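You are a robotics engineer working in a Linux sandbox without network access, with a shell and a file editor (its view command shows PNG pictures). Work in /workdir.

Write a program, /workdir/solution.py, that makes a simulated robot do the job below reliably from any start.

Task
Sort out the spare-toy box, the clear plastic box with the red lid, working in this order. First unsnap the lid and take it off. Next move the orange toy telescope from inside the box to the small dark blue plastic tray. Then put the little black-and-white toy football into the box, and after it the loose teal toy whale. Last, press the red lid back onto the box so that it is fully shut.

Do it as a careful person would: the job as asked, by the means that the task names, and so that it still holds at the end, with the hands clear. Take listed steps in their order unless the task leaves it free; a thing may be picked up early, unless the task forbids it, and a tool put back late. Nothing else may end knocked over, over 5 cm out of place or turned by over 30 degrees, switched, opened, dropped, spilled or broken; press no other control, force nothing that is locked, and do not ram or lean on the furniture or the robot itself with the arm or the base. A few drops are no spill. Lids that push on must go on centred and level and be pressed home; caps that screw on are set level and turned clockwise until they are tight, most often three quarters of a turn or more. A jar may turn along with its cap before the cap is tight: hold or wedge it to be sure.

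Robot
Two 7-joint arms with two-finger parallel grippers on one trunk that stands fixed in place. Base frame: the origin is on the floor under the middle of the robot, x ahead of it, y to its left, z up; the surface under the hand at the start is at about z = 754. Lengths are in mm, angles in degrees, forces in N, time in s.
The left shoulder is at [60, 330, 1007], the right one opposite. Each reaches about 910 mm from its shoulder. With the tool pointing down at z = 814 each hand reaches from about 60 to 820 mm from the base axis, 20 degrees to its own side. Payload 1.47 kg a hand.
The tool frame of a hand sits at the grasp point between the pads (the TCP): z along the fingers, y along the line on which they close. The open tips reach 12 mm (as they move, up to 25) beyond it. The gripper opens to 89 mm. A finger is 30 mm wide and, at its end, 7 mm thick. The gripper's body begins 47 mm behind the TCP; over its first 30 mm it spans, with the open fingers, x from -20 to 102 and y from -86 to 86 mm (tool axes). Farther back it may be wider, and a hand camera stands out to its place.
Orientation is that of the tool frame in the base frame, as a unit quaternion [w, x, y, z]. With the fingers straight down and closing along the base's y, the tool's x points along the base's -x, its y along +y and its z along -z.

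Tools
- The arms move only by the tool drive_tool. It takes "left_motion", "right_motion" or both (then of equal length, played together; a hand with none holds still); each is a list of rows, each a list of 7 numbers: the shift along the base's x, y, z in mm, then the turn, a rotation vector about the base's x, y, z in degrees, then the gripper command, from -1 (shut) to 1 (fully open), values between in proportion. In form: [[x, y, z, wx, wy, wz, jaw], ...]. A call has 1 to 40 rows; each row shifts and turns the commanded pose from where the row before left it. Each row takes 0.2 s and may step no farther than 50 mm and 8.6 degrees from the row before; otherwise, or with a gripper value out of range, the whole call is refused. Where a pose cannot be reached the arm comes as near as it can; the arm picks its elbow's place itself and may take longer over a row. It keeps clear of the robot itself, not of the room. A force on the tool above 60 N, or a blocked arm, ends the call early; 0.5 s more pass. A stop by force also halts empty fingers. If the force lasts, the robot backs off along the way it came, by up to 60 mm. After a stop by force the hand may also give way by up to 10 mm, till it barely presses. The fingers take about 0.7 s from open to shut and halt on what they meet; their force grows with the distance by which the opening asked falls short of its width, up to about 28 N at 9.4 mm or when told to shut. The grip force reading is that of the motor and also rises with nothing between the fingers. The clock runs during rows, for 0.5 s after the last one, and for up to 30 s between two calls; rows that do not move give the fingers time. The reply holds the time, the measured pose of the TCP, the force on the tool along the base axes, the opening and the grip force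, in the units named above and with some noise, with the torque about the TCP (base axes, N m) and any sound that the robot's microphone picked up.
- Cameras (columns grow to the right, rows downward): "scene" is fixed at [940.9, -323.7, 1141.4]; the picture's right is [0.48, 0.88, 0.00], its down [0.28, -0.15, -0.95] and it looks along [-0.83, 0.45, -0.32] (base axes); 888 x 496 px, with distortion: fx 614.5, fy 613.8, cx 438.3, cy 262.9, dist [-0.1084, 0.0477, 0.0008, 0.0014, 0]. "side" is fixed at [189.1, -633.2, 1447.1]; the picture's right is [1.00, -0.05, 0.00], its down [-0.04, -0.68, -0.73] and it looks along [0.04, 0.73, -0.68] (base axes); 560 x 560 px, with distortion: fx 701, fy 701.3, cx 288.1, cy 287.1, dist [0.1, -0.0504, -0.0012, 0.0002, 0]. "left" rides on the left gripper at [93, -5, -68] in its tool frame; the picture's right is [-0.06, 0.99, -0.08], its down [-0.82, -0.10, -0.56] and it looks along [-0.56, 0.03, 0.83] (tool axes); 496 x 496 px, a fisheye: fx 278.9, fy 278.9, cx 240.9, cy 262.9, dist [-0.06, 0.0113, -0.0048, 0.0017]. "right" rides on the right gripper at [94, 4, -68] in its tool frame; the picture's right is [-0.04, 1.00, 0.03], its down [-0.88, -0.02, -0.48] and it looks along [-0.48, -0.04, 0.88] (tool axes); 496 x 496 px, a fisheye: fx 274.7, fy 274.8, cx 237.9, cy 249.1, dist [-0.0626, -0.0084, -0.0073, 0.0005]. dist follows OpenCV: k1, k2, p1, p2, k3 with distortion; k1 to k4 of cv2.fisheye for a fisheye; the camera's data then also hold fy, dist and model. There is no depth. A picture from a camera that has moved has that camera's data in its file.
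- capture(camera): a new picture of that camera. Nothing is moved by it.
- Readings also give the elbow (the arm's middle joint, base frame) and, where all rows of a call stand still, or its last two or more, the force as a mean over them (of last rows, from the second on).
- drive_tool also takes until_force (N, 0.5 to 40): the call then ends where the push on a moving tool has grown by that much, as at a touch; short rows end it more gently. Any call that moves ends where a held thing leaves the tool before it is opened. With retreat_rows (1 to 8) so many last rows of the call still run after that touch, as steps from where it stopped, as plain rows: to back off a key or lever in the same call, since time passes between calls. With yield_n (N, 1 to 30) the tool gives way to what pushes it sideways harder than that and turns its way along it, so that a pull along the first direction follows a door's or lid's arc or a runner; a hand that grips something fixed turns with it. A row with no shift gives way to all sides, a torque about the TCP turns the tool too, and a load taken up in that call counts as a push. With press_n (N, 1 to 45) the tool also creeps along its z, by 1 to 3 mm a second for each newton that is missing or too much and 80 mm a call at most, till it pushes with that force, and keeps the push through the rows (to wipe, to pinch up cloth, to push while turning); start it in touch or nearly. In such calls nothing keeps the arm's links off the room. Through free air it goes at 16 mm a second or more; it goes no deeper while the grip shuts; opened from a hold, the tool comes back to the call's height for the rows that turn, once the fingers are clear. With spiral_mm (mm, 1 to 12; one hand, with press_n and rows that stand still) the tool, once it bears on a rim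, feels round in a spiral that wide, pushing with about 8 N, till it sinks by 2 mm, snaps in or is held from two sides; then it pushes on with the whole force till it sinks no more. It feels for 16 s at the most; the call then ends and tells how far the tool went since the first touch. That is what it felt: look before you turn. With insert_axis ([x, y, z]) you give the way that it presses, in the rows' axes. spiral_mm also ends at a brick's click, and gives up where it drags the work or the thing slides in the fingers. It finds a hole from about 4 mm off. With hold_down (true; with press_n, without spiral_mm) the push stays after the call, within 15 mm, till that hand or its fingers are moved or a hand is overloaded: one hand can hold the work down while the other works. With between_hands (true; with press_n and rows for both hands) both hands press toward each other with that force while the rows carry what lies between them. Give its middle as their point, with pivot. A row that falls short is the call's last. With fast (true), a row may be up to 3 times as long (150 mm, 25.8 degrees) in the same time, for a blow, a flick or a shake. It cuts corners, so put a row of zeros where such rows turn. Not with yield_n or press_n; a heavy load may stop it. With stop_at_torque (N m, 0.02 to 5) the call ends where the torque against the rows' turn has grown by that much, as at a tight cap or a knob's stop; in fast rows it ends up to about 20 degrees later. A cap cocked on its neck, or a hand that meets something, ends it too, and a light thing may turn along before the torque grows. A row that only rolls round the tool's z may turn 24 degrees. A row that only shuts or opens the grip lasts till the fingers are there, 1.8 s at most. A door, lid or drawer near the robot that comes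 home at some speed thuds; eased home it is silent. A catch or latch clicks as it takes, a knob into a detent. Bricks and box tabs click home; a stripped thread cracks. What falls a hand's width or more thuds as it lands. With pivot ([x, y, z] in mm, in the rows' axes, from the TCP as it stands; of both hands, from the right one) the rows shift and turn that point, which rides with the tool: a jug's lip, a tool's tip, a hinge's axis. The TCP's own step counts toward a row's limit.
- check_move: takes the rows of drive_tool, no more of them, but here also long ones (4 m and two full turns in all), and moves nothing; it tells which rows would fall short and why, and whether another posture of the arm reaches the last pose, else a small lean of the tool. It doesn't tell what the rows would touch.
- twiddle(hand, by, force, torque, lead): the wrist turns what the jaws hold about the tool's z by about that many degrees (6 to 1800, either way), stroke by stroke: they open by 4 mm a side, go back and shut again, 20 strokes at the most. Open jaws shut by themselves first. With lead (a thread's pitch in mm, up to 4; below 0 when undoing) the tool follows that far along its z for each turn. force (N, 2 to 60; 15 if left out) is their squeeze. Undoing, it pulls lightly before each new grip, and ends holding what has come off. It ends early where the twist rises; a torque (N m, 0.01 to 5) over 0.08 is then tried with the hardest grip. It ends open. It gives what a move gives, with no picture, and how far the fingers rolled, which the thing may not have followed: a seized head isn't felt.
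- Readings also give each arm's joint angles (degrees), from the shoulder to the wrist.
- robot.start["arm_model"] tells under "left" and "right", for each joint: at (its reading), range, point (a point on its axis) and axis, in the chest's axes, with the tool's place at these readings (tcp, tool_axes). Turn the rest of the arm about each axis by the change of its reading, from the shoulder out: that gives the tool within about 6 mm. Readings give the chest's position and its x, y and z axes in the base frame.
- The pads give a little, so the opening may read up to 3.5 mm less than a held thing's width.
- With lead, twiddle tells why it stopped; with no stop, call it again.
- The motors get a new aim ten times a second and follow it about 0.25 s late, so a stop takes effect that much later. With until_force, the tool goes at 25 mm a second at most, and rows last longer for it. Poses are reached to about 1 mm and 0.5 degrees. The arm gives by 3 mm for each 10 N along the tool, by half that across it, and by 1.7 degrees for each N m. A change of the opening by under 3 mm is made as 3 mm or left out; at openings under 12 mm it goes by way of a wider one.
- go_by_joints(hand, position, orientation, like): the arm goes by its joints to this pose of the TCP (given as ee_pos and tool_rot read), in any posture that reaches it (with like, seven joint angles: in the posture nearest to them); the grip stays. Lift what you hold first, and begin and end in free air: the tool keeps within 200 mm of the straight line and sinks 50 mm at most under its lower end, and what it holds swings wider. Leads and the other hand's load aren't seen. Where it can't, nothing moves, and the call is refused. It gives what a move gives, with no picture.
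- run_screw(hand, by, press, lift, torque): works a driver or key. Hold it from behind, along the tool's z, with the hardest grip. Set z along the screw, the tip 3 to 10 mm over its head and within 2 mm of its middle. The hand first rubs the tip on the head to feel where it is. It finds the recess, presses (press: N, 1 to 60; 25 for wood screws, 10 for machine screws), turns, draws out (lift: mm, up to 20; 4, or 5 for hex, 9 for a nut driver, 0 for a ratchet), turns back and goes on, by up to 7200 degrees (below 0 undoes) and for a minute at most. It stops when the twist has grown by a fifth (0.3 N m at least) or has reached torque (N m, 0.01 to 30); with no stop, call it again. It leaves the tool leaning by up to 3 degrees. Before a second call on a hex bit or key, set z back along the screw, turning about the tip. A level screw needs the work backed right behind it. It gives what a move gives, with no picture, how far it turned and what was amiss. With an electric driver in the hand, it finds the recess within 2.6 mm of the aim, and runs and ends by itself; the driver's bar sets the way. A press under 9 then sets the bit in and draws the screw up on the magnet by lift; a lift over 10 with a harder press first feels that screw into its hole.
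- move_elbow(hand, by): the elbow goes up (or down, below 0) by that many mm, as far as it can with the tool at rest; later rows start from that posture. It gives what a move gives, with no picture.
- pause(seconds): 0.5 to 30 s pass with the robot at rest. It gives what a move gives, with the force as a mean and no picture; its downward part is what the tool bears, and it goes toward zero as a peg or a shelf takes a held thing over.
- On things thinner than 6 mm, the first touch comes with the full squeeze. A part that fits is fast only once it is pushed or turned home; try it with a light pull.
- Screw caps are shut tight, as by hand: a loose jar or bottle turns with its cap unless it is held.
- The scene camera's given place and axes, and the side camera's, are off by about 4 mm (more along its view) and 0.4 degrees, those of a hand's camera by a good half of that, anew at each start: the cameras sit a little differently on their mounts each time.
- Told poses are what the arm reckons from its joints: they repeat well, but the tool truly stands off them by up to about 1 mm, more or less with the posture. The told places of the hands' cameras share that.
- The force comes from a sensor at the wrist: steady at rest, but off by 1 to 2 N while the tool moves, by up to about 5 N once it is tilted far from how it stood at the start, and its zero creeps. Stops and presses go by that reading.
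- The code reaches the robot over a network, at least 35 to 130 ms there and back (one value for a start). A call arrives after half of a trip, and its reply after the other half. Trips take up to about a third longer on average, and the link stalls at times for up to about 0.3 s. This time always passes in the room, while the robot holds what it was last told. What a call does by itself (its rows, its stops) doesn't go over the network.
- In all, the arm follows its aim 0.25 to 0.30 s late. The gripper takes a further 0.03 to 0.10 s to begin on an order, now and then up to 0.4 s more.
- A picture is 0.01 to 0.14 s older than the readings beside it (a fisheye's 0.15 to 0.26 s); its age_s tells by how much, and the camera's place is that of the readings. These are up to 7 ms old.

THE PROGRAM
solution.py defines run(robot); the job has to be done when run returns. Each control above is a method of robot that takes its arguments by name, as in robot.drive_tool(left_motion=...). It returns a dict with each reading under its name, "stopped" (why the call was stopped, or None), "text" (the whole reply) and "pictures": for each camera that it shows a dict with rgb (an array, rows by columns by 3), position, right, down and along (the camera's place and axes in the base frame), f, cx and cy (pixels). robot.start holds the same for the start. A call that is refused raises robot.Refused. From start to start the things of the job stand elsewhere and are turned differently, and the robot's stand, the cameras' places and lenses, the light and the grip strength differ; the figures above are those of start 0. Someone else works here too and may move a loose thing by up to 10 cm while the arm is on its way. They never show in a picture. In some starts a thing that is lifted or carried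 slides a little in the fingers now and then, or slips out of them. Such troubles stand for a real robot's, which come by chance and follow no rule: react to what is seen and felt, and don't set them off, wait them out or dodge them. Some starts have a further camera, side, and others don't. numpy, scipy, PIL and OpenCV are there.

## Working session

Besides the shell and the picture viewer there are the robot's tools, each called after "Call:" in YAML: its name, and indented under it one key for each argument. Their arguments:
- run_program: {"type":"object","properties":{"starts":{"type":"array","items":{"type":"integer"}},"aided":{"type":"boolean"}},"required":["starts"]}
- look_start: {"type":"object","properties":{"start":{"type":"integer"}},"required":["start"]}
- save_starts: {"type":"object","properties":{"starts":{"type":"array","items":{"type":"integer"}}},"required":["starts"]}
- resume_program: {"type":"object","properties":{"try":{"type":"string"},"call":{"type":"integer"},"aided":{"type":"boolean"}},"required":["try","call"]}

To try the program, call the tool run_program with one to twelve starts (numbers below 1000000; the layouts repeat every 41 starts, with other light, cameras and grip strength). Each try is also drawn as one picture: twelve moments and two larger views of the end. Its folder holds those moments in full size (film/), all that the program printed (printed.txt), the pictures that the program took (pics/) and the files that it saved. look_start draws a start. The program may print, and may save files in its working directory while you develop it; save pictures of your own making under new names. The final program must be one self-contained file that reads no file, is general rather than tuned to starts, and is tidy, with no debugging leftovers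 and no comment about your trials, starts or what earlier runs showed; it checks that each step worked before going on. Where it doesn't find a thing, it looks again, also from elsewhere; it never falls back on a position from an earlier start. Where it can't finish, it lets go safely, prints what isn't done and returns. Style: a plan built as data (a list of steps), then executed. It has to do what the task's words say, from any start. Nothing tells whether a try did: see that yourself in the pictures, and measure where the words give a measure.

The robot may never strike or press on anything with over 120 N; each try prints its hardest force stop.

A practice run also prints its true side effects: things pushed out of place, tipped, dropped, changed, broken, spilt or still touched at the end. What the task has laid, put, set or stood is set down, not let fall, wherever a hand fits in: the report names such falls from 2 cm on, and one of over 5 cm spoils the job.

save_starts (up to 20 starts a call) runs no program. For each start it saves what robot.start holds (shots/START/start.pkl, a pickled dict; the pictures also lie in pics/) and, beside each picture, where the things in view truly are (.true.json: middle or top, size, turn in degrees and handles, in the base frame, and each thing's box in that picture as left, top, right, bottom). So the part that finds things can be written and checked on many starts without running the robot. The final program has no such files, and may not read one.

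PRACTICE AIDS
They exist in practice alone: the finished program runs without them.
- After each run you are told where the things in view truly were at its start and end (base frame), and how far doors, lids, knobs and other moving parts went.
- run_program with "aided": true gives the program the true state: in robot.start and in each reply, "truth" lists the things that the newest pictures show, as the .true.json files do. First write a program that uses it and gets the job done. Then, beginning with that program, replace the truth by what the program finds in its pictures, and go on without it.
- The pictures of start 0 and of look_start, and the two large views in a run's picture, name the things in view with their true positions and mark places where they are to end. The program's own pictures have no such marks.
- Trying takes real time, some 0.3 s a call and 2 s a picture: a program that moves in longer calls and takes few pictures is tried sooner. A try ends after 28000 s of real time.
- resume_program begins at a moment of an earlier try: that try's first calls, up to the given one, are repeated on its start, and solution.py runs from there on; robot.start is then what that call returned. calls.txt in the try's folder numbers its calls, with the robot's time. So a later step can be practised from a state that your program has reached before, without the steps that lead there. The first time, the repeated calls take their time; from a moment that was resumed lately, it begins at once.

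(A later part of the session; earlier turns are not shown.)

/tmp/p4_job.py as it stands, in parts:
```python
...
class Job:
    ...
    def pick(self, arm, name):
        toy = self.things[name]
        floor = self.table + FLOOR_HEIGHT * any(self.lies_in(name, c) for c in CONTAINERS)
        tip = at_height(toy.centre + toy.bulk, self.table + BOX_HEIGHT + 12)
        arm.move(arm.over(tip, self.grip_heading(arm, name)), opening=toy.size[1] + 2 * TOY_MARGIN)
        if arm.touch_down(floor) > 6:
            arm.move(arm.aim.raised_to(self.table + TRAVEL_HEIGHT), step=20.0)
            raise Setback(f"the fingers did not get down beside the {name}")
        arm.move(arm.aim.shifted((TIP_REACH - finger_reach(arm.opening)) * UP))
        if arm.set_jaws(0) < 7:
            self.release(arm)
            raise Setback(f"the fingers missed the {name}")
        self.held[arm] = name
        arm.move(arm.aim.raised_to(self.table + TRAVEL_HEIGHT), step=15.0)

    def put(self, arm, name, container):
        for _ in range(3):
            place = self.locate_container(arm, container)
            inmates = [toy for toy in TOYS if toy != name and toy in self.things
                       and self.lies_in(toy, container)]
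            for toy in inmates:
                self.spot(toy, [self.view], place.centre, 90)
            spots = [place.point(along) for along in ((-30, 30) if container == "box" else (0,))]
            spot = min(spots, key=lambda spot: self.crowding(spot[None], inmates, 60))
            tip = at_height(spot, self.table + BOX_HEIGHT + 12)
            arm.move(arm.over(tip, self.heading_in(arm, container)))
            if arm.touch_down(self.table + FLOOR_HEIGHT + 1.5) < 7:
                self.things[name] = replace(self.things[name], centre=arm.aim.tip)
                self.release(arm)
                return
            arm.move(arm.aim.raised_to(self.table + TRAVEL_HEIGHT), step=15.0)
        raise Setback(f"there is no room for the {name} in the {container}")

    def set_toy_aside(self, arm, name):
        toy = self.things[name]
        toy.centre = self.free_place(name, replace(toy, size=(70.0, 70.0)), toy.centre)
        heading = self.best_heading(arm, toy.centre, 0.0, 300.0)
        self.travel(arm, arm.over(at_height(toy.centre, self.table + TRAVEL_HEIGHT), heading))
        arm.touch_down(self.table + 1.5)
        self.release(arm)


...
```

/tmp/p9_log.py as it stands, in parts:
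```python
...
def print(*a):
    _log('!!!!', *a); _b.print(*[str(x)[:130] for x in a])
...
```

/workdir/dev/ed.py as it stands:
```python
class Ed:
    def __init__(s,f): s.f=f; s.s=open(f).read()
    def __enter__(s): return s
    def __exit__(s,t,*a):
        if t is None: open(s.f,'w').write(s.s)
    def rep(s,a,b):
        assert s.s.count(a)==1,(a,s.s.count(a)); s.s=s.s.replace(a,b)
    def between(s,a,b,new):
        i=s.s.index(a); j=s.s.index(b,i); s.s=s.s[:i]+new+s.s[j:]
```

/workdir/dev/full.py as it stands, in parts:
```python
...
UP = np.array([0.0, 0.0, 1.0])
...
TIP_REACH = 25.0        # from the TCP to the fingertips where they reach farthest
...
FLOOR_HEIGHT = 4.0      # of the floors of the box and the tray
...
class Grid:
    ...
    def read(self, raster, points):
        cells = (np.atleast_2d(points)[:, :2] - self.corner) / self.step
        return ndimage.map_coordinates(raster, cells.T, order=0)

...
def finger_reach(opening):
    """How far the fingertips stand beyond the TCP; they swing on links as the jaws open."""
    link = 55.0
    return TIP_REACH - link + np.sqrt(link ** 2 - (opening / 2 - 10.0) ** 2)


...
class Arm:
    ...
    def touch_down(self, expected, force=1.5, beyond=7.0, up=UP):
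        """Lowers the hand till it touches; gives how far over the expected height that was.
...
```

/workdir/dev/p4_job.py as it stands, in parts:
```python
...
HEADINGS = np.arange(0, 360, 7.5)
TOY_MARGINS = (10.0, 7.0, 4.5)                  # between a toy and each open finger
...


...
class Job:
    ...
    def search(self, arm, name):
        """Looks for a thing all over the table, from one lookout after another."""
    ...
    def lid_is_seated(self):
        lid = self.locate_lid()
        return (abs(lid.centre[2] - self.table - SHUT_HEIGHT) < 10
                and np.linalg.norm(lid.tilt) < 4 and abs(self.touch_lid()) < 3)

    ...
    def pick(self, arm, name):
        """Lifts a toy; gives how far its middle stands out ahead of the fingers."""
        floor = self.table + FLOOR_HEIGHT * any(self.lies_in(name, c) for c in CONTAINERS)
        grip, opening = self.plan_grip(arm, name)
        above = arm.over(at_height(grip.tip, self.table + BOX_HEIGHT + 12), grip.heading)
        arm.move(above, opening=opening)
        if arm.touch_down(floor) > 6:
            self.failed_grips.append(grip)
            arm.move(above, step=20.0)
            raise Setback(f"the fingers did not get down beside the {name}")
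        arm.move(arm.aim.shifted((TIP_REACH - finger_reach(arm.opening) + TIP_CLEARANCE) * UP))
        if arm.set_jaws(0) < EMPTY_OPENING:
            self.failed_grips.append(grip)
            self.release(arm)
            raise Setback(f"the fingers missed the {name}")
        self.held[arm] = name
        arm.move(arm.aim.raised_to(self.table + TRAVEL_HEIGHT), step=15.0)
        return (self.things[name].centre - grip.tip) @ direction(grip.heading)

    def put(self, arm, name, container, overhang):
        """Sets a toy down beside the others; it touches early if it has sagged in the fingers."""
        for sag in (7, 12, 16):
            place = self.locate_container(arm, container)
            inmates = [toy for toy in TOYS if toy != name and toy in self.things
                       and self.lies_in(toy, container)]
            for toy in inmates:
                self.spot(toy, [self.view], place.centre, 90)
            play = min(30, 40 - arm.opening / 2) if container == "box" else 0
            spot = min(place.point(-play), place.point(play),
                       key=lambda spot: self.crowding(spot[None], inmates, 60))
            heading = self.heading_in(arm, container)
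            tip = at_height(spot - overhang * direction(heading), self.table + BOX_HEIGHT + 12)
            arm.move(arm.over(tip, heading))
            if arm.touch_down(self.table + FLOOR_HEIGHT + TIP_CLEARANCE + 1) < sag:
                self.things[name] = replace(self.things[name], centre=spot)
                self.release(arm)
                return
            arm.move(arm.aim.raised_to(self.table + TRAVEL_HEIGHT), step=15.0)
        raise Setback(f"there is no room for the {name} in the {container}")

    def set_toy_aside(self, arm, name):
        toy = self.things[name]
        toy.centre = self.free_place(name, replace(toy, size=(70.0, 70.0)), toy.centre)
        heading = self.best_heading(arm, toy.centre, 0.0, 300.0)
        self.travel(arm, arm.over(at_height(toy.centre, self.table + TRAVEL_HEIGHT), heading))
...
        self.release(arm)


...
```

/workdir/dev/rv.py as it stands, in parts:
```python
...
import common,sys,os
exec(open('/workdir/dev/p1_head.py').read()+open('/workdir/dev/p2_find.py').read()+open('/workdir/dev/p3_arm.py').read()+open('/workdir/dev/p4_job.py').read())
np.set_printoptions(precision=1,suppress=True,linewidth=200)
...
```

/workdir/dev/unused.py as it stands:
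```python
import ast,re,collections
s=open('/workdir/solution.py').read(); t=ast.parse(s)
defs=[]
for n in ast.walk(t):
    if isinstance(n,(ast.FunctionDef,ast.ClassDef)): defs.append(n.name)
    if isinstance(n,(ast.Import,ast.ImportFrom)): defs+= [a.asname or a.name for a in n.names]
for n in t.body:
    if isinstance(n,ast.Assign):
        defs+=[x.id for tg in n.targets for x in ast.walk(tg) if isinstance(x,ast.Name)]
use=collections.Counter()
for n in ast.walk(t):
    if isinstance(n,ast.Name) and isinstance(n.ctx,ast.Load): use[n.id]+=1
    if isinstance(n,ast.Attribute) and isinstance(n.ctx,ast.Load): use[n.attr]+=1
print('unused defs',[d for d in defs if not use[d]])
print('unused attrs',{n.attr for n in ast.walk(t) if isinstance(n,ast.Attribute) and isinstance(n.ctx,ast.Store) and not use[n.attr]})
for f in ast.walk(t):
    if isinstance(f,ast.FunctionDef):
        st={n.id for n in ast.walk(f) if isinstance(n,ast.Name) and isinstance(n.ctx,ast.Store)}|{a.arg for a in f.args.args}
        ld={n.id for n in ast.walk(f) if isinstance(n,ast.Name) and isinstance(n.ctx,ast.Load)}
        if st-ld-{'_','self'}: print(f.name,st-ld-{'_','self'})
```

```bash
cd /workdir/dev && python3 - <<'E'
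from ed import Ed
with Ed('p4_job.py') as e:
    e.rep('''# between a toy and each open finger
''','''# between a toy and each open finger
TIP_CLEARANCE = 2.0                             # a held toy stands out this far under the fingers
''')
    e.rep("(TIP_REACH - finger_reach(arm.opening)) * UP","(TIP_REACH - finger_reach(arm.opening) + TIP_CLEARANCE) * UP")
    e.rep("arm.touch_down(self.table + FLOOR_HEIGHT + 1.5)","arm.touch_down(self.table + FLOOR_HEIGHT + TIP_CLEARANCE + 1)")
    e.rep("arm.touch_down(self.table + 1.5)","arm.touch_down(self.table + TIP_CLEARANCE + 1)")
E
./mk; cd ../runs; sed -n '/====  press/,$p' 032_start68/log.txt | sed 's/ q \[[^]]*\]//' | grep -E "spot|fit|!!!!|stopped|hook_lid|heard|touch_lid<" | cut -c1-150; cd ../dev; python3 hk.py 032 2>&1 | tail -20
```

```text
1425 full.py
      spot box [486.1 194.6 819.7] h8.0 tilt[ 0. -0.] s1.00
      spot lid [461.2 326.6 781.6] h8.9 tilt[0.3 3.1] s0.98
      fit lid [461.2 326.3 782.5] h9.0 tilt[-0.2  3. ] s0.96 moved [-0.1 -0.3  0.9]
94 195.7 lift_lid<put_on_lid L [452.  378.3 855.2] h-171 F [ 0.2 -0.6  0.2] w0.0 stopped in row 8 (left hand): the held thing left the tool; the comma
!!!! press the lid back onto the box: the left arm was stopped in row 8 (left hand): the held thing left the tool; the commanded pose is now the measu
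      spot lid [467.3 304.7 780.2] h8.6 tilt[-1.4  2.7] s0.98
      spot lid [467.2 304.8 781.4] h8.6 tilt[-0.1  2.9] s0.98
      spot box [485.9 194.7 819.8] h8.0 tilt[ 0. -0.] s1.00
      spot lid [467.1 304.8 781.2] h8.6 tilt[-0.6  2.9] s0.98
      fit lid [467.1 304.6 782.1] h8.8 tilt[-0.8  2.9] s0.97 moved [-0.1 -0.1  0.9]
110 215.5 lift_lid<put_on_lid L [458.2 356.9 855.1] h-171 F [ 0.5 -0.3  0.4] w0.0 stopped in row 8 (left hand): the held thing left the tool; the comm
!!!! press the lid back onto the box: the left arm was stopped in row 8 (left hand): the held thing left the tool; the commanded pose is now the measu
      spot lid [476.1 291.1 780.5] h-2.5 tilt[-0.2  3.1] s0.99
      spot lid [475.9 291.2 781.2] h-2.5 tilt[0.  2.9] s0.99
      spot box [485.9 193.9 819.5] h7.6 tilt[ 0. -0.] s0.94
      spot lid [475.7 291.8 781.1] h-2.4 tilt[-0.1  2.9] s0.99
      fit lid [475.4 291.2 782.2] h-2.3 tilt[-0.1  3.1] s1.00 moved [-0.3 -0.6  1.1]
127 239.5 put_on_lid<shut_box L [480.8 236.6 852.3] h-173 F [ 0.2 -0.2  0.3] w0.0 stopped in row 4 (left hand): the held thing left the tool; the comm
!!!! press the lid back onto the box: the left arm was stopped in row 4 (left hand): the held thing left the tool; the commanded pose is now the measu
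      spot lid [487.7 186.8 831.5] h6.1 tilt[6.3 1. ] s0.98
      spot lid [487.  186.  833.6] h6.3 tilt[10.4  0.8] s0.89
      fit lid [486.5 185.5 834.3] h6.6 tilt[10.   0.7] s0.96 moved [-0.4 -0.4  0.7]
      spot lid [469.1 327.1 781.2] h8.5 tilt[0.3 2.7] s0.98
      spot box [485.7 193.6 819.6] h7.5 tilt[ 0. -0.] s0.99
      spot lid [469.  327.3 781.4] h8.4 tilt[-0.2  3.1] s0.95
      fit lid [468.8 327.  782.4] h8.7 tilt[-0.5  2.9] s0.98 moved [-0.2 -0.3  1. ]
      fit lid [485.3 192.7 855.7] h7.7 tilt[1.9 0.7] s0.94 moved [-0.3 -0.9  1.3]
159 288.2 hook_lid<put_on_lid L [475.9 243.  848.8] h-173 F [ 0.5 -0.4  0.1] w12.1 
160 292.4 hook_lid<put_on_lid L [480.  235.1 830.4] h-173 F [ 0.3 -0.2  0. ] w12.1 
161 295.9 hook_lid<put_on_lid L [481.3 231.9 825.9] h-172 F [ 0.1 -0.5  1.2] w12.1 TOUCH
      spot lid [487.1 187.3 829.2] h7.8 tilt[3.9 0.7] s0.89
!!!! press the lid back onto the box: the lid does not sit on the box
      spot lid [486.9 188.  828.8] h7.8 tilt[ 1.6 -0. ] s0.92
169 305.9 touch_lid<lid_is_seated L [486.6 188.  825.4] h-172 F [ 0.6 -0.4  0.4] w0.0 TOUCH
      fit lid [486.9 188.2 829.2] h8.1 tilt[-0.1 -0.4] s0.99 moved [0.  0.1 0.4]
      spot lid [511.8 203.1 828.3] h0.9 tilt[-0.5 -0.2] s0.91
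183 326.4 touch_lid<press_lid L [512.1 203.5 825.3] h-179 F [ 0.3 -0.3  0.6] w0.0 TOUCH
184 329.1 press_lid<shut_box L [513.2 203.1 823.5] h-179 F [-3.3  0.4 37.6] w0.0  heard: snap
Traceback (most recent call last):
  File "/workdir/dev/hk.py", line 13, in <module>
    z0=Z(l); tl=[x for x in A[:i] if 'TRUTH lid' in x][-1]
                ~~~~~~~~~~~~~~~~~~~~~~~~~~~~~~~~~~~~~~^^^^
IndexError: list index out of range
```

```bash
cd /workdir/runs; grep -h "held thing left the tool; the $\|held thing left the tool; the comm\b\|stopped in row.*held thing left" 0{18,19,22,26,29,30,32}*/log.txt | grep -v '!!!!' | awk '{print $3}' | sort | uniq -c; grep -l "held thing left" 0{18,19,22,26,29,30,32}*/log.txt | wc -l; ls -d 0{18,19,22,26,29,30,32}*/log.txt | wc -l; grep -h '!!!!' 0{29,30,32}*/log.txt | cut -c1-100 | sed 's/row [0-9]*/row/' | sort | uniq -c
```

```text
      3 hook_lid<put_on_lid
      6 lift_lid<put_on_lid
      1 pinch<put_on_lid
      9 put_on_lid<shut_box
      2 set_lid_aside<let_go
      1 travel<locate
      1 unsnap<take_off_lid
16
56
      1 !!!! press the lid back onto the box: the box cannot be made out from close by
      1 !!!! press the lid back onto the box: the left arm was stopped in row (left hand): the held thing
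     11 !!!! press the lid back onto the box: the left arm was stopped in row (left hand): the held thing 
      4 !!!! press the lid back onto the box: the lid caught on the rim of the box
      2 !!!! press the lid back onto the box: the lid does not sit on the boxgrep: 026*/log.txt: No such file or directory
grep: 026*/log.txt: No such file or directory
ls: cannot access '026*/log.txt': No such file or directory
```

```bash
cd /workdir/dev; cat > s1.py <<'E'
import glob,re,numpy as np
for f in sorted(sum((glob.glob(f'/workdir/runs/0{n}*/log.txt') for n in (18,19,22,29,30,32)),[])):
    A=open(f).read().split('\n'); Z=lambda l: float(re.search(r'\[([^\]]*)\]',l).group(1).split()[2])
    tb=[float(l.split()[1]) for l in A if l.startswith('     table')][-1]
    sag=[round(Z(l)-tb-4,1) for l in A if ' put<move' in l and 'TOUCH' in l]
    ev=[]
    for l in A:
        if re.match(r'\d+ [\d.]+ pinch<',l) and re.search(r' w1[0-4]\.',l): ev.append('P' if 'put_on' in l else 'T' if 'take_off' in l else 'R')
        if 'held thing left' in l and '!!!!' not in l: ev.append('x')
    print(f.split('/')[3][:3]+'/'+f.split('/')[3][9:],''.join(ev),sag,end=' | ' if 'x' not in ev else ' <<<\n')
E
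python3 s1.py
```

```text
018/1 TPR [0.6, 0.9, 0.6] | 018/10 TP [0.0, 0.4, 0.1] | 018/20 TP [0.6, 0.4, 1.1] | 018/21 TxTP [-0.8, -0.5, 2.9] <<<
018/5 TP [-0.9, 38.6, -1.1, -1.3] | 018/9 TPR [-0.5, -0.1, -0.6] | 019/0 TP [0.0, 0.4, 4.5] | 019/11 TP [0.4, 0.7, 12.5, 12.5, 12.4, 12.4, 12.4, 12.2, 4.0] | 019/14 TxPxTPxPR [-0.3, -0.6, 3.4] <<<
019/15 T [0.1, 0.4] | 019/16 TPxP [-0.3, -0.3, -0.3] <<<
019/2 TP [0.2, 0.1, -0.2] | 019/24 TP [-0.1, -0.1, -0.5] | 019/28 TxP [0.1, 0.0, 0.3] <<<
019/3 TP [-0.6, -0.5, -0.4] | 019/7 TP [-0.3, -0.5, -0.7] | 022/13 TPxPx [0.9, 0.8, 1.1] <<<
022/15 TP [0.5, 0.4, 0.5] | 022/17 TP [0.3, 0.4, 0.3] | 022/18 TP [0.1, 0.8, 0.1] | 022/19 TP [0.6, -0.2, -0.2] | 022/22 TP [0.0, -0.2, -0.6] | 022/25 TPR [-0.1, 0.0, -0.2] | 022/26 TPxP [-0.3, -0.5, -0.5] <<<
022/29 TP [0.2, -0.2, -0.3] | 022/4 TP [0.2, 0.4, 0.0] | 022/52 TPxP [-0.4, 0.2, 3.4] <<<
022/8 TxP [-0.2, 0.2, -0.1] <<<
029/48 TPxPxTP [-0.5, -0.4, -0.3] <<<
029/50 TPR [0.9, 1.3, 1.3] | 029/51 TPP [-1.8, -1.6, -1.5] | 029/66 TPR [-0.2, -0.2, -0.4] | 029/73 TPR [-0.2, -0.1, 0.1] | 029/74 TPR [-0.2, 0.2, 0.1] | 029/76 TP [17.6, -0.9, -0.9, -0.4] | 029/79 TPxPP [0.0, -0.4, 1.2] <<<
030/41 TP [-0.6, -0.4, -0.6] | 030/42 TPR [0.2, 0.6, 0.3] | 030/46 TPxP [-0.3, -0.8, -1.0] <<<
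030/48 TP [-0.1, 0.1, 0.5] | 030/51 TP [-1.9, -1.9, 0.8] | 030/53 TPx [-0.2, 0.6, 0.1] <<<
030/62 TP [0.6, 1.4, 1.1] | 030/79 TP [0.2, -0.1, 0.0] | 032/100 TP [-0.9, -0.4, 60.4, -0.9] | 032/101 TP [0.1, -0.1, -0.5] | 032/102 TP [0.5, 0.1, 0.1] | 032/103 TP [0.0, 0.3, 0.0] | 032/115 TPR [-0.1, 0.9, 0.7] | 032/120 TP [-0.2, -0.3, -0.1] | 032/123 TP [-0.1, 0.3] | 032/124 TPxPR [-0.4, -0.3, -0.5] <<<
032/64 TP [0.4, 0.3, 0.5] | 032/68 TPxPxPxTPR [-0.4, 0.4, -0.3] <<<
032/71 TPPxTPxT [-0.1, -0.2, -0.2] <<<
032/72 TPxTP [1.2, 0.6, 0.8] <<<
```

```bash
cd /workdir/dev && python3 - <<'E'
from ed import Ed
with Ed('p4_job.py') as e:
    e.rep("np.linalg.norm(lid.tilt) < 4 and","np.linalg.norm(lid.tilt) < 5 and")
E
./mk clean && python3 unused.py; awk 'length>100' p[1-4]*.py; ./mk
```

```text
1425 full.py
unused defs ['run', '__init__', '__init__', '__init__', '__init__', '__init__']
unused attrs set()
1425 full.py
```

Call:
run_program:
  starts: [71,123,105,109,112,113,125,126,134,137]
  aided: false

```text
start 71: the program ran to its end; ended at 212 s after 108 calls; force stops 0; side effects: none; picture: runs/035_start71/film.png
truly, at the start (base frame, mm): spare toy box middle [397.0, 70.0, 779.0], turned -178.0 degrees; toy telescope middle [397.0, 70.0, 763.0], turned 92.0 degrees; toy tray top [280.0, -76.0, 753.0], turned 75.0 degrees; toy football middle [391.0, -230.0, 757.0], turned -179.0 degrees; spares box top [397.0, 70.0, 753.0], turned -178.0 degrees; toy whale middle [306.0, -209.0, 756.0], turned 80.0 degrees; lid middle [397.0, 70.0, 808.0], turned -178.0 degrees; small tray middle [280.0, -76.0, 761.0], turned 75.0 degrees; flask cup middle [685.0, -443.0, 981.0], turned 114.0 degrees
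truly, at the end (base frame, mm): spare toy box middle [399.0, 76.0, 779.0], turned -177.0 degrees; toy telescope middle [282.0, -74.0, 763.0], turned 74.0 degrees; toy tray top [280.0, -76.0, 753.0], turned 75.0 degrees; toy football middle [367.0, 79.0, 761.0], turned -137.0 degrees; spares box top [399.0, 76.0, 753.0], turned -177.0 degrees; toy whale middle [430.0, 82.0, 760.0], turned 24.0 degrees; ink-stained blank top lid tab middle [461.0, 443.0, 749.0], turned to 0.0 degrees (shut 0.0, open 90.0); ink-stained blank top left dust flap middle [461.0, 399.0, 750.0], turned to -0.0 degrees (shut -30.0, open 110.0); ink-stained blank top lid middle [474.0, 437.0, 749.0], turned to 90.0 degrees (shut 0.0, open 100.0); ink-stained blank top right dust flap middle [485.0, 457.0, 750.0], turned to 0.0 degrees (shut -30.0, open 110.0); mug middle [534.0, -549.0, 798.0], turned 96.0 degrees; ink-stained blank barcode panel middle [507.0, 379.0, 750.0], turned to 3.0 degrees (shut 1.0, open 179.0); ink-stained blank front panel middle [516.0, 400.0, 751.0], turned to 3.0 degrees (shut 1.0, open 179.0); ink-stained blank side panel middle [532.0, 437.0, 750.0], turned to 3.0 degrees (shut 3.0, open 90.0); sponge middle [542.0, 557.0, 765.0]; flask cup middle [685.0, -443.0, 981.0], turned 114.0 degrees
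truly, parts that move: ink-stained blank barcode panel turns from 1 (shut) to 179 (open) degrees: 3 at the start, 3 to 3 on the way, 3 at the end; ink-stained blank top left dust flap turns from -30 (shut) to 110 (open) degrees: -0 at the start, -0 to -0 on the way, -0 at the end; ink-stained blank front panel turns from 1 (shut) to 179 (open) degrees: 3 at the start, 3 to 3 on the way, 3 at the end; ink-stained blank bottom flap turns from 0 (shut) to 100 (open) degrees: 90 at the start, 90 to 90 on the way, 90 at the end; ink-stained blank top lid turns from 0 (shut) to 100 (open) degrees: 90 at the start, 90 to 90 on the way, 90 at the end; ink-stained blank bottom flap tab turns from 0 (shut) to 90 (open) degrees: 0 at the start, 0 to 0 on the way, 0 at the end; ink-stained blank top lid tab turns from 0 (shut) to 90 (open) degrees: 0 at the start, 0 to 0 on the way, 0 at the end; ink-stained blank side panel turns from 3 (shut) to 90 (open) degrees: 3 at the start, 3 to 3 on the way, 3 at the end

start 123: the program ran to its end; ended at 233 s after 124 calls; force stops 0; side effects: none; picture: runs/035_start123/film.png
truly, at the start (base frame, mm): spare toy box middle [359.0, 164.0, 785.0], turned -166.0 degrees; toy telescope middle [359.0, 164.0, 768.0], turned 104.0 degrees; toy tray top [306.0, -182.0, 758.0], turned -130.0 degrees; toy football middle [229.0, -9.0, 763.0], turned 17.0 degrees; spares box top [359.0, 164.0, 758.0], turned -166.0 degrees; toy whale middle [357.0, 58.0, 762.0], turned -34.0 degrees; lid middle [359.0, 164.0, 814.0], turned -166.0 degrees; small tray middle [306.0, -182.0, 766.0], turned -130.0 degrees; flask cup middle [604.0, -333.0, 986.0], turned 122.0 degrees; vacuum flask middle [604.0, -333.0, 881.0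], turned 122.0 degrees; toy spade middle [663.0, -66.0, 757.0], turned 173.0 degrees; wrapped card stack middle [650.0, 303.0, 786.0], turned 164.0 degrees; wrapped card stack middle [659.0, 225.0, 786.0], turned -106.0 degrees; wrapped card stack middle [649.0, 302.0, 777.0], turned 165.0 degrees; toy dinosaur middle [683.0, -71.0, 760.0], turned 103.0 degrees; wrapped card stack middle [658.0, 223.0, 777.0], turned -105.0 degrees
truly, at the end (base frame, mm): spare toy box middle [361.0, 156.0, 785.0], turned -166.0 degrees; toy telescope middle [309.0, -181.0, 768.0], turned 51.0 degrees; toy tray top [306.0, -182.0, 758.0], turned -130.0 degrees; toy football middle [332.0, 150.0, 767.0], turned 38.0 degrees; spares box top [361.0, 156.0, 758.0], turned -166.0 degrees; toy whale middle [390.0, 162.0, 766.0], turned -135.0 degrees; flask cup middle [604.0, -333.0, 986.0], turned 122.0 degrees; mug middle [519.0, -415.0, 800.0], turned 22.0 degrees; vacuum flask middle [604.0, -333.0, 881.0], turned 122.0 degrees; lid middle [361.0, 156.0, 814.0], turned -166.0 degrees; small tray middle [306.0, -182.0, 766.0], turned -130.0 degrees
truly, parts that move: ink-stained blank top left dust flap turns from -30 (shut) to 110 (open) degrees: -0 at the start, -0 to -0 on the way, -0 at the end; ink-stained blank top lid tab turns from 0 (shut) to 90 (open) degrees: 0 at the start, 0 to 0 on the way, 0 at the end; ink-stained blank top lid turns from 0 (shut) to 100 (open) degrees: 90 at the start, 90 to 90 on the way, 90 at the end; ink-stained blank top right dust flap turns from -30 (shut) to 110 (open) degrees: 0 at the start, 0 to 0 on the way, 0 at the end; ink-stained blank barcode panel turns from 1 (shut) to 179 (open) degrees: 3 at the start, 3 to 3 on the way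, 3 at the end; ink-stained blank front panel turns from 1 (shut) to 179 (open) degrees: 3 at the start, 3 to 3 on the way, 3 at the end; ink-stained blank side panel turns from 3 (shut) to 90 (open) degrees: 3 at the start, 3 to 3 on the way, 3 at the end; ink-stained blank bottom flap turns from 0 (shut) to 100 (open) degrees: 90 at the start, 90 to 90 on the way, 90 at the end
press the lid back onto the box: the left arm was stopped in row 8 (left hand): the held thing left the tool; the commanded pose i

start 105: the program ran to its end; ended at 232 s after 123 calls; force stops 0; side effects: none; picture: runs/035_start105/film.png
truly, at the start (base frame, mm): spare toy box middle [359.0, 146.0, 786.0], turned 165.0 degrees; toy telescope middle [359.0, 146.0, 770.0], turned 75.0 degrees; toy tray top [301.0, -273.0, 760.0], turned -98.0 degrees; toy football middle [302.0, 6.0, 765.0], turned 132.0 degrees; toy whale middle [393.0, -209.0, 764.0], turned 122.0 degrees; flask cup middle [652.0, -293.0, 988.0], turned 87.0 degrees; lid middle [359.0, 146.0, 815.0], turned 165.0 degrees; vacuum flask middle [652.0, -293.0, 883.0], turned 87.0 degrees; small tray middle [301.0, -273.0, 768.0], turned -98.0 degrees; toy spade middle [658.0, -90.0, 759.0], turned 172.0 degrees; toy dinosaur middle [678.0, -96.0, 762.0], turned 102.0 degrees; mug middle [532.0, -400.0, 801.0], turned 50.0 degrees; toy fish middle [676.0, -11.0, 763.0], turned -63.0 degrees; toy bear middle [702.0, -86.0, 762.0], turned 142.0 degrees; wrapped card stack middle [655.0, 200.0, 787.0], turned -106.0 degrees; toy bear middle [661.0, 23.0, 763.0], turned -129.0 degrees
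truly, at the end (base frame, mm): spare toy box middle [359.0, 135.0, 786.0], turned -178.0 degrees; toy telescope middle [301.0, -269.0, 770.0], turned 82.0 degrees; toy tray top [301.0, -273.0, 760.0], turned -98.0 degrees; toy football middle [330.0, 140.0, 769.0], turned 97.0 degrees; spares box top [359.0, 135.0, 760.0], turned -178.0 degrees; toy whale middle [388.0, 132.0, 768.0], turned -155.0 degrees; small tray middle [301.0, -273.0, 768.0], turned -98.0 degrees; ink-stained blank top right dust flap middle [469.0, 439.0, 758.0], turned to 0.0 degrees (shut -30.0, open 110.0); mug middle [532.0, -400.0, 801.0], turned 50.0 degrees; ink-stained blank side panel middle [484.0, 488.0, 758.0], turned to 3.0 degrees (shut 3.0, open 90.0); ink-stained blank top lid tab middle [486.0, 417.0, 756.0], turned to 0.0 degrees (shut 0.0, open 90.0); ink-stained blank top lid middle [490.0, 430.0, 756.0], turned to 90.0 degrees (shut 0.0, open 100.0); ink-stained blank middle [505.0, 481.0, 756.0], turned 163.0 degrees; ink-stained blank front panel middle [522.0, 476.0, 758.0], turned to 3.0 degrees (shut 1.0, open 179.0); sponge middle [496.0, 618.0, 772.0]; flask cup middle [652.0, -293.0, 988.0], turned 87.0 degrees
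truly, parts that move: ink-stained blank top lid tab turns from 0 (shut) to 90 (open) degrees: 0 at the start, 0 to 0 on the way, 0 at the end; ink-stained blank top lid turns from 0 (shut) to 100 (open) degrees: 90 at the start, 90 to 90 on the way, 90 at the end; ink-stained blank top right dust flap turns from -30 (shut) to 110 (open) degrees: 0 at the start, 0 to 0 on the way, 0 at the end; ink-stained blank top left dust flap turns from -30 (shut) to 110 (open) degrees: -0 at the start, -0 to -0 on the way, -0 at the end; ink-stained blank side panel turns from 3 (shut) to 90 (open) degrees: 3 at the start, 3 to 3 on the way, 3 at the end; ink-stained blank front panel turns from 1 (shut) to 179 (open) degrees: 3 at the start, 3 to 3 on the way, 3 at the end
press the lid back onto the box: the left arm was stopped in row 6 (left hand): the held thing left the tool; the commanded pose i

start 109: the simulator could not run this start; take another

start 112: the program ran to its end; ended at 215 s after 108 calls; force stops 0; side effects: none; picture: runs/035_start112/film.png
truly, at the start (base frame, mm): spare toy box middle [397.0, 70.0, 779.0], turned -178.0 degrees; toy telescope middle [397.0, 70.0, 763.0], turned 92.0 degrees; toy tray top [280.0, -76.0, 753.0], turned 75.0 degrees; toy football middle [391.0, -230.0, 757.0], turned -179.0 degrees; spares box top [397.0, 70.0, 753.0], turned -178.0 degrees; toy whale middle [306.0, -209.0, 756.0], turned 80.0 degrees; flask cup middle [685.0, -443.0, 981.0], turned 114.0 degrees; vacuum flask middle [685.0, -443.0, 875.0], turned 114.0 degrees; lid middle [397.0, 70.0, 808.0], turned -178.0 degrees; toy spade middle [686.0, -154.0, 752.0], turned 171.0 degrees; toy dinosaur middle [706.0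, -160.0, 754.0], turned 101.0 degrees; mug middle [534.0, -549.0, 798.0], turned 96.0 degrees; toy bear middle [731.0, -151.0, 754.0], turned 141.0 degrees; toy bear middle [754.0, -200.0, 754.0], turned -135.0 degrees; toy horse middle [748.0, -172.0, 752.0], turned -69.0 degrees; top green flat box blank top lid tab middle [774.0, -313.0, 754.0], turned to -0.0 degrees (shut 0.0, open 90.0)
truly, at the end (base frame, mm): spare toy box middle [396.0, 76.0, 779.0], turned -178.0 degrees; toy telescope middle [281.0, -72.0, 763.0], turned 75.0 degrees; toy tray top [280.0, -76.0, 753.0], turned 75.0 degrees; toy football middle [365.0, 80.0, 761.0], turned -139.0 degrees; spares box top [396.0, 76.0, 753.0], turned -178.0 degrees; toy whale middle [425.0, 75.0, 760.0], turned -155.0 degrees; ink-stained blank top lid tab middle [461.0, 443.0, 749.0], turned to 0.0 degrees (shut 0.0, open 90.0); ink-stained blank top left dust flap middle [461.0, 399.0, 750.0], turned to -0.0 degrees (shut -30.0, open 110.0); ink-stained blank top lid middle [474.0, 437.0, 749.0], turned to 90.0 degrees (shut 0.0, open 100.0); ink-stained blank top right dust flap middle [485.0, 457.0, 750.0], turned to 0.0 degrees (shut -30.0, open 110.0); mug middle [534.0, -549.0, 798.0], turned 96.0 degrees; ink-stained blank barcode panel middle [507.0, 379.0, 750.0], turned to 3.0 degrees (shut 1.0, open 179.0); ink-stained blank front panel middle [516.0, 400.0, 751.0], turned to 3.0 degrees (shut 1.0, open 179.0); ink-stained blank side panel middle [532.0, 437.0, 750.0], turned to 3.0 degrees (shut 3.0, open 90.0); flask cup middle [685.0, -443.0, 981.0], turned 114.0 degrees; ink-stained blank bottom flap middle [565.0, 379.0, 751.0], turned to 90.0 degrees (shut 0.0, open 100.0)
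truly, parts that move: top green flat box blank top lid tab turns from 0 (shut) to 90 (open) degrees: -0 at the start, -0 to -0 on the way, -0 at the end; ink-stained blank barcode panel turns from 1 (shut) to 179 (open) degrees: 3 at the start, 3 to 3 on the way, 3 at the end; ink-stained blank top left dust flap turns from -30 (shut) to 110 (open) degrees: -0 at the start, -0 to -0 on the way, -0 at the end; ink-stained blank front panel turns from 1 (shut) to 179 (open) degrees: 3 at the start, 3 to 3 on the way, 3 at the end; ink-stained blank bottom flap turns from 0 (shut) to 100 (open) degrees: 90 at the start, 90 to 90 on the way, 90 at the end; ink-stained blank top lid turns from 0 (shut) to 100 (open) degrees: 90 at the start, 90 to 90 on the way, 90 at the end; ink-stained blank bottom flap tab turns from 0 (shut) to 90 (open) degrees: 0 at the start, 0 to 0 on the way, 0 at the end; ink-stained blank top lid tab turns from 0 (shut) to 90 (open) degrees: 0 at the start, 0 to 0 on the way, 0 at the end

start 113: the program ran to its end; ended at 284 s after 153 calls; force stops 0; side effects: none; picture: runs/035_start113/film.png
truly, at the start (base frame, mm): spare toy box middle [418.0, 68.0, 786.0], turned -179.0 degrees; toy telescope middle [418.0, 68.0, 770.0], turned 91.0 degrees; toy tray top [464.0, -224.0, 760.0], turned 70.0 degrees; toy football middle [361.0, -25.0, 765.0], turned -168.0 degrees; spares box top [418.0, 68.0, 760.0], turned -179.0 degrees; toy whale middle [492.0, -27.0, 763.0], turned 65.0 degrees; lid middle [418.0, 68.0, 815.0], turned -179.0 degrees; small tray middle [464.0, -224.0, 769.0], turned 70.0 degrees; flask cup middle [660.0, -395.0, 988.0], turned 104.0 degrees; vacuum flask middle [660.0, -395.0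, 882.0], turned 104.0 degrees
truly, at the end (base frame, mm): spare toy box middle [419.0, 59.0, 786.0], turned -179.0 degrees; toy telescope middle [463.0, -222.0, 770.0], turned 70.0 degrees; toy tray top [464.0, -224.0, 760.0], turned 70.0 degrees; toy football middle [389.0, 64.0, 769.0], turned 178.0 degrees; spares box top [419.0, 59.0, 760.0], turned -179.0 degrees; toy whale middle [452.0, 63.0, 767.0], turned 30.0 degrees; mug middle [563.0, -503.0, 802.0], turned 13.0 degrees; flask cup middle [660.0, -395.0, 988.0], turned 104.0 degrees; small tray middle [464.0, -224.0, 769.0], turned 70.0 degrees; vacuum flask middle [660.0, -395.0, 882.0], turned 104.0 degrees; ink-stained blank top lid tab middle [575.0, 347.0, 756.0], turned to 0.0 degrees (shut 0.0, open 90.0); ink-stained blank top lid middle [585.0, 356.0, 756.0], turned to 90.0 degrees (shut 0.0, open 100.0); ink-stained blank side panel middle [610.0, 408.0, 758.0], turned to 3.0 degrees (shut 3.0, open 90.0); sponge middle [626.0, 532.0, 772.0]
truly, parts that move: ink-stained blank top lid tab turns from 0 (shut) to 90 (open) degrees: 0 at the start, 0 to 0 on the way, 0 at the end; ink-stained blank top lid turns from 0 (shut) to 100 (open) degrees: 90 at the start, 90 to 90 on the way, 90 at the end; ink-stained blank side panel turns from 3 (shut) to 90 (open) degrees: 3 at the start, 3 to 3 on the way, 3 at the end; ink-stained blank front panel turns from 1 (shut) to 179 (open) degrees: 3 at the start, 3 to 3 on the way, 3 at the end; ink-stained blank bottom flap turns from 0 (shut) to 100 (open) degrees: 90 at the start, 90 to 90 on the way, 90 at the end; ink-stained blank top right dust flap turns from -30 (shut) to 110 (open) degrees: 0 at the start, 0 to 0 on the way, 0 at the end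; ink-stained blank top left dust flap turns from -30 (shut) to 110 (open) degrees: -0 at the start, -0 to -0 on the way, -0 at the end; ink-stained blank bottom right dust flap turns from -30 (shut) to 110 (open) degrees: 0 at the start, 0 to 0 on the way, 0 at the end
press the lid back onto the box: the left arm was stopped in row 5 (left hand): the held thing left the tool; the commanded pose i
press the lid back onto the box: the left arm was stopped in row 5 (left hand): the held thing left the tool; the commanded pose i
press the lid back onto the box: the left arm was stopped in row 8 (left hand): the held thing left the tool; the commanded pose i

start 125: the program ran to its end; ended at 208 s after 106 calls; force stops 0; side effects: none; picture: runs/035_start125/film.png
truly, at the start (base frame, mm): spare toy box middle [373.0, 51.0, 787.0], turned 172.0 degrees; toy telescope middle [373.0, 51.0, 771.0], turned 82.0 degrees; toy tray top [257.0, -164.0, 761.0], turned -16.0 degrees; toy football middle [405.0, -202.0, 766.0], turned 146.0 degrees; spares box top [373.0, 51.0, 761.0], turned 172.0 degrees; toy whale middle [372.0, -250.0, 765.0], turned 163.0 degrees; lid middle [373.0, 51.0, 816.0], turned 172.0 degrees; wrapped card stack middle [668.0, 92.0, 790.0], turned -111.0 degrees; wrapped card stack middle [665.0, 172.0, 790.0], turned 159.0 degrees; wrapped card stack middle [667.0, 91.0, 781.0], turned -110.0 degrees; wrapped card stack middle [665.0, 172.0, 781.0], turned 160.0 degrees; wrapped card stack middle [667.0, 92.0, 772.0], turned -111.0 degrees; wrapped card stack middle [665.0, 173.0, 772.0], turned 159.0 degrees; small tray middle [257.0, -164.0, 770.0], turned -16.0 degrees; bag of card stacks middle [682.0, 133.0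, 776.0]; wrapped card stack middle [667.0, 91.0, 763.0], turned -110.0 degrees
truly, at the end (base frame, mm): spare toy box middle [374.0, 47.0, 787.0], turned 173.0 degrees; toy telescope middle [259.0, -160.0, 771.0], turned -16.0 degrees; toy tray top [257.0, -164.0, 761.0], turned -16.0 degrees; toy football middle [342.0, 54.0, 770.0], turned 139.0 degrees; spares box top [374.0, 47.0, 761.0], turned 173.0 degrees; toy whale middle [401.0, 41.0, 769.0], turned -165.0 degrees; mug middle [489.0, -578.0, 807.0], turned 104.0 degrees; flask cup middle [662.0, -482.0, 989.0], turned 82.0 degrees; ink-stained blank top right dust flap middle [524.0, 397.0, 759.0], turned to 0.0 degrees (shut -30.0, open 110.0); ink-stained blank top lid tab middle [514.0, 371.0, 757.0], turned to 0.0 degrees (shut 0.0, open 90.0); sponge middle [545.0, 522.0, 773.0]; ink-stained blank top lid middle [528.0, 375.0, 757.0], turned to 90.0 degrees (shut 0.0, open 100.0); ink-stained blank top left dust flap middle [543.0, 337.0, 758.0], turned to -0.0 degrees (shut -30.0, open 110.0); ink-stained blank side panel middle [572.0, 412.0, 759.0], turned to 3.0 degrees (shut 3.0, open 90.0); vacuum flask middle [662.0, -482.0, 884.0], turned 82.0 degrees; small tray middle [257.0, -164.0, 770.0], turned -16.0 degrees
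truly, parts that move: ink-stained blank top left dust flap turns from -30 (shut) to 110 (open) degrees: -0 at the start, -0 to -0 on the way, -0 at the end; ink-stained blank top lid tab turns from 0 (shut) to 90 (open) degrees: 0 at the start, 0 to 0 on the way, 0 at the end; ink-stained blank top lid turns from 0 (shut) to 100 (open) degrees: 90 at the start, 90 to 90 on the way, 90 at the end; ink-stained blank top right dust flap turns from -30 (shut) to 110 (open) degrees: 0 at the start, 0 to 0 on the way, 0 at the end; ink-stained blank barcode panel turns from 1 (shut) to 179 (open) degrees: 3 at the start, 3 to 3 on the way, 3 at the end; ink-stained blank front panel turns from 1 (shut) to 179 (open) degrees: 3 at the start, 3 to 3 on the way, 3 at the end; ink-stained blank side panel turns from 3 (shut) to 90 (open) degrees: 3 at the start, 3 to 3 on the way, 3 at the end
unsnap the lid and take it off: the left arm was stopped in row 15 (left hand): the held thing left the tool; the commanded pose i

start 126: the program ran to its end; ended at 342 s after 171 calls; force stops 0; side effects: none; picture: runs/035_start126/film.png
truly, at the start (base frame, mm): spare toy box middle [434.0, 29.0, 789.0], turned 177.0 degrees; toy telescope middle [434.0, 29.0, 772.0], turned 87.0 degrees; toy tray top [308.0, -145.0, 762.0], turned -72.0 degrees; toy football middle [313.0, -262.0, 767.0], turned 42.0 degrees; spares box top [434.0, 29.0, 763.0], turned 177.0 degrees; toy whale middle [335.0, -310.0, 766.0], turned -164.0 degrees; lid middle [434.0, 29.0, 818.0], turned 177.0 degrees; flask cup middle [654.0, -424.0, 991.0], turned 151.0 degrees; small tray middle [308.0, -145.0, 770.0], turned -72.0 degrees; vacuum flask middle [654.0, -424.0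, 885.0], turned 151.0 degrees; mug middle [531.0, -528.0, 804.0], turned 38.0 degrees; toy spade middle [701.0, -237.0, 762.0], turned 165.0 degrees; toy dinosaur middle [720.0, -245.0, 764.0], turned 95.0 degrees
truly, at the end (base frame, mm): spare toy box middle [435.0, 22.0, 789.0], turned 177.0 degrees; toy telescope middle [308.0, -140.0, 772.0], turned 108.0 degrees; toy tray top [308.0, -145.0, 762.0], turned -72.0 degrees; toy football middle [405.0, 26.0, 771.0], turned 24.0 degrees; spares box top [435.0, 22.0, 763.0], turned 177.0 degrees; toy whale middle [463.0, 16.0, 770.0], turned -167.0 degrees; mug middle [531.0, -528.0, 804.0], turned 38.0 degrees; flask cup middle [654.0, -424.0, 991.0], turned 151.0 degrees; vacuum flask middle [654.0, -424.0, 885.0], turned 151.0 degrees; small tray middle [308.0, -145.0, 770.0], turned -72.0 degrees; sponge middle [634.0, 486.0, 775.0]
truly, parts that move: ink-stained blank top right dust flap turns from -30 (shut) to 110 (open) degrees: 0 at the start, 0 to 0 on the way, 0 at the end; ink-stained blank top lid tab turns from 0 (shut) to 90 (open) degrees: 0 at the start, 0 to 0 on the way, 0 at the end; ink-stained blank top lid turns from 0 (shut) to 100 (open) degrees: 90 at the start, 90 to 90 on the way, 90 at the end; ink-stained blank side panel turns from 3 (shut) to 90 (open) degrees: 3 at the start, 3 to 3 on the way, 3 at the end; ink-stained blank top left dust flap turns from -30 (shut) to 110 (open) degrees: -0 at the start, -0 to -0 on the way, -0 at the end; ink-stained blank front panel turns from 1 (shut) to 179 (open) degrees: 3 at the start, 3 to 3 on the way, 3 at the end

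start 134: the program ran to its end; ended at 267 s after 124 calls; force stops 0; side effects: none; picture: runs/035_start134/film.png
truly, at the start (base frame, mm): spare toy box middle [411.0, 112.0, 789.0], turned 164.0 degrees; toy telescope middle [411.0, 112.0, 773.0], turned 74.0 degrees; toy tray top [364.0, -82.0, 763.0], turned 28.0 degrees; toy football middle [464.0, -164.0, 767.0], turned -152.0 degrees; spares box top [411.0, 112.0, 763.0], turned 164.0 degrees; toy whale middle [479.0, -62.0, 767.0], turned 56.0 degrees; lid middle [411.0, 112.0, 818.0], turned 164.0 degrees; flask cup middle [623.0, -338.0, 991.0], turned 93.0 degrees; ink-stained blank top left dust flap middle [584.0, 397.0, 760.0], turned to -0.0 degrees (shut -30.0, open 110.0); ink-stained blank top lid tab middle [555.0, 430.0, 759.0], turned to 0.0 degrees (shut 0.0, open 90.0); wrapped card stack middle [711.0, 235.0, 792.0], turned 160.0 degrees; small tray middle [364.0, -82.0, 772.0], turned 28.0 degrees; ink-stained blank top lid middle [568.0, 435.0, 759.0], turned to 90.0 degrees (shut 0.0, open 100.0); wrapped card stack middle [711.0, 234.0, 783.0], turned 161.0 degrees; wrapped card stack middle [715.0, 156.0, 792.0], turned -110.0 degrees; wrapped card stack middle [711.0, 235.0, 774.0], turned 160.0 degrees
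truly, at the end (base frame, mm): spare toy box middle [413.0, 97.0, 789.0], turned 173.0 degrees; toy telescope middle [367.0, -80.0, 773.0], turned 29.0 degrees; toy tray top [364.0, -81.0, 763.0], turned 28.0 degrees; toy football middle [485.0, -172.0, 767.0], turned 81.0 degrees; spares box top [413.0, 97.0, 763.0], turned 173.0 degrees; toy whale middle [479.0, -62.0, 767.0], turned 56.0 degrees; flask cup middle [623.0, -338.0, 991.0], turned 93.0 degrees; mug middle [563.0, -497.0, 804.0], turned 90.0 degrees; lid middle [428.0, 230.0, 773.0], turned 173.0 degrees; vacuum flask middle [623.0, -338.0, 886.0], turned 93.0 degrees; ink-stained blank top lid tab middle [555.0, 430.0, 759.0], turned to 0.0 degrees (shut 0.0, open 90.0); ink-stained blank top right dust flap middle [564.0, 456.0, 761.0], turned to 0.0 degrees (shut -30.0, open 110.0); ink-stained blank top lid middle [568.0, 435.0, 759.0], turned to 90.0 degrees (shut 0.0, open 100.0); ink-stained blank top left dust flap middle [584.0, 397.0, 760.0], turned to -0.0 degrees (shut -30.0, open 110.0); sponge middle [581.0, 583.0, 775.0]; ink-stained blank side panel middle [612.0, 473.0, 761.0], turned to 3.0 degrees (shut 3.0, open 90.0)
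truly, parts that move: ink-stained blank top left dust flap turns from -30 (shut) to 110 (open) degrees: -0 at the start, -0 to -0 on the way, -0 at the end; ink-stained blank top lid tab turns from 0 (shut) to 90 (open) degrees: 0 at the start, 0 to 0 on the way, 0 at the end; ink-stained blank top lid turns from 0 (shut) to 100 (open) degrees: 90 at the start, 90 to 90 on the way, 90 at the end; ink-stained blank top right dust flap turns from -30 (shut) to 110 (open) degrees: 0 at the start, 0 to 0 on the way, 0 at the end; ink-stained blank barcode panel turns from 1 (shut) to 179 (open) degrees: 3 at the start, 3 to 3 on the way, 3 at the end; ink-stained blank front panel turns from 1 (shut) to 179 (open) degrees: 3 at the start, 3 to 3 on the way, 3 at the end; ink-stained blank side panel turns from 3 (shut) to 90 (open) degrees: 3 at the start, 3 to 3 on the way, 3 at the end
put the football into the box: the right hand fell short of its aim
put the football into the box: the right hand fell short of its aim
put the football into the box: the right hand fell short of its aim
put the football into the box: the right hand fell short of its aim
put the football into the box: the right hand fell short of its aim
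put the football into the box: the right hand fell short of its aim
Not done: put the football into the box
Not done: put the whale into the box
Not done: press the lid back onto the box

start 137: the program ran to its end; ended at 234 s after 122 calls; force stops 0; side effects: none; picture: runs/035_start137/film.png
truly, at the start (base frame, mm): spare toy box middle [538.0, 184.0, 790.0], turned 175.0 degrees; toy telescope middle [538.0, 184.0, 774.0], turned 85.0 degrees; toy tray top [655.0, -163.0, 764.0], turned 132.0 degrees; toy football middle [403.0, -87.0, 768.0], turned 165.0 degrees; spares box top [538.0, 184.0, 764.0], turned 175.0 degrees; toy whale middle [467.0, -33.0, 767.0], turned 55.0 degrees; lid middle [538.0, 184.0, 819.0], turned 175.0 degrees
truly, at the end (base frame, mm): spare toy box middle [535.0, 177.0, 790.0], turned 174.0 degrees; toy telescope middle [654.0, -164.0, 774.0], turned 132.0 degrees; toy tray top [655.0, -163.0, 764.0], turned 132.0 degrees; toy football middle [501.0, 185.0, 772.0], turned 99.0 degrees; spares box top [535.0, 177.0, 764.0], turned 174.0 degrees; toy whale middle [566.0, 178.0, 771.0], turned 20.0 degrees; lid middle [535.0, 177.0, 819.0], turned 175.0 degrees
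truly, parts that move: ink-stained blank top left dust flap turns from -30 (shut) to 110 (open) degrees: -0 at the start, -0 to -0 on the way, -0 at the end; ink-stained blank top lid tab turns from 0 (shut) to 90 (open) degrees: 0 at the start, 0 to 0 on the way, 0 at the end; ink-stained blank top lid turns from 0 (shut) to 100 (open) degrees: 90 at the start, 90 to 90 on the way, 90 at the end; ink-stained blank top right dust flap turns from -30 (shut) to 110 (open) degrees: 0 at the start, 0 to 0 on the way, 0 at the end; ink-stained blank front panel turns from 1 (shut) to 179 (open) degrees: 3 at the start, 3 to 3 on the way, 3 at the end; ink-stained blank side panel turns from 3 (shut) to 90 (open) degrees: 3 at the start, 3 to 3 on the way, 3 at the end; ink-stained blank barcode panel turns from 1 (shut) to 179 (open) degrees: 3 at the start, 3 to 3 on the way, 3 at the end; top green flat box blank top lid tab turns from 0 (shut) to 90 (open) degrees: -0 at the start, -0 to -0 on the way, -0 at the end
```

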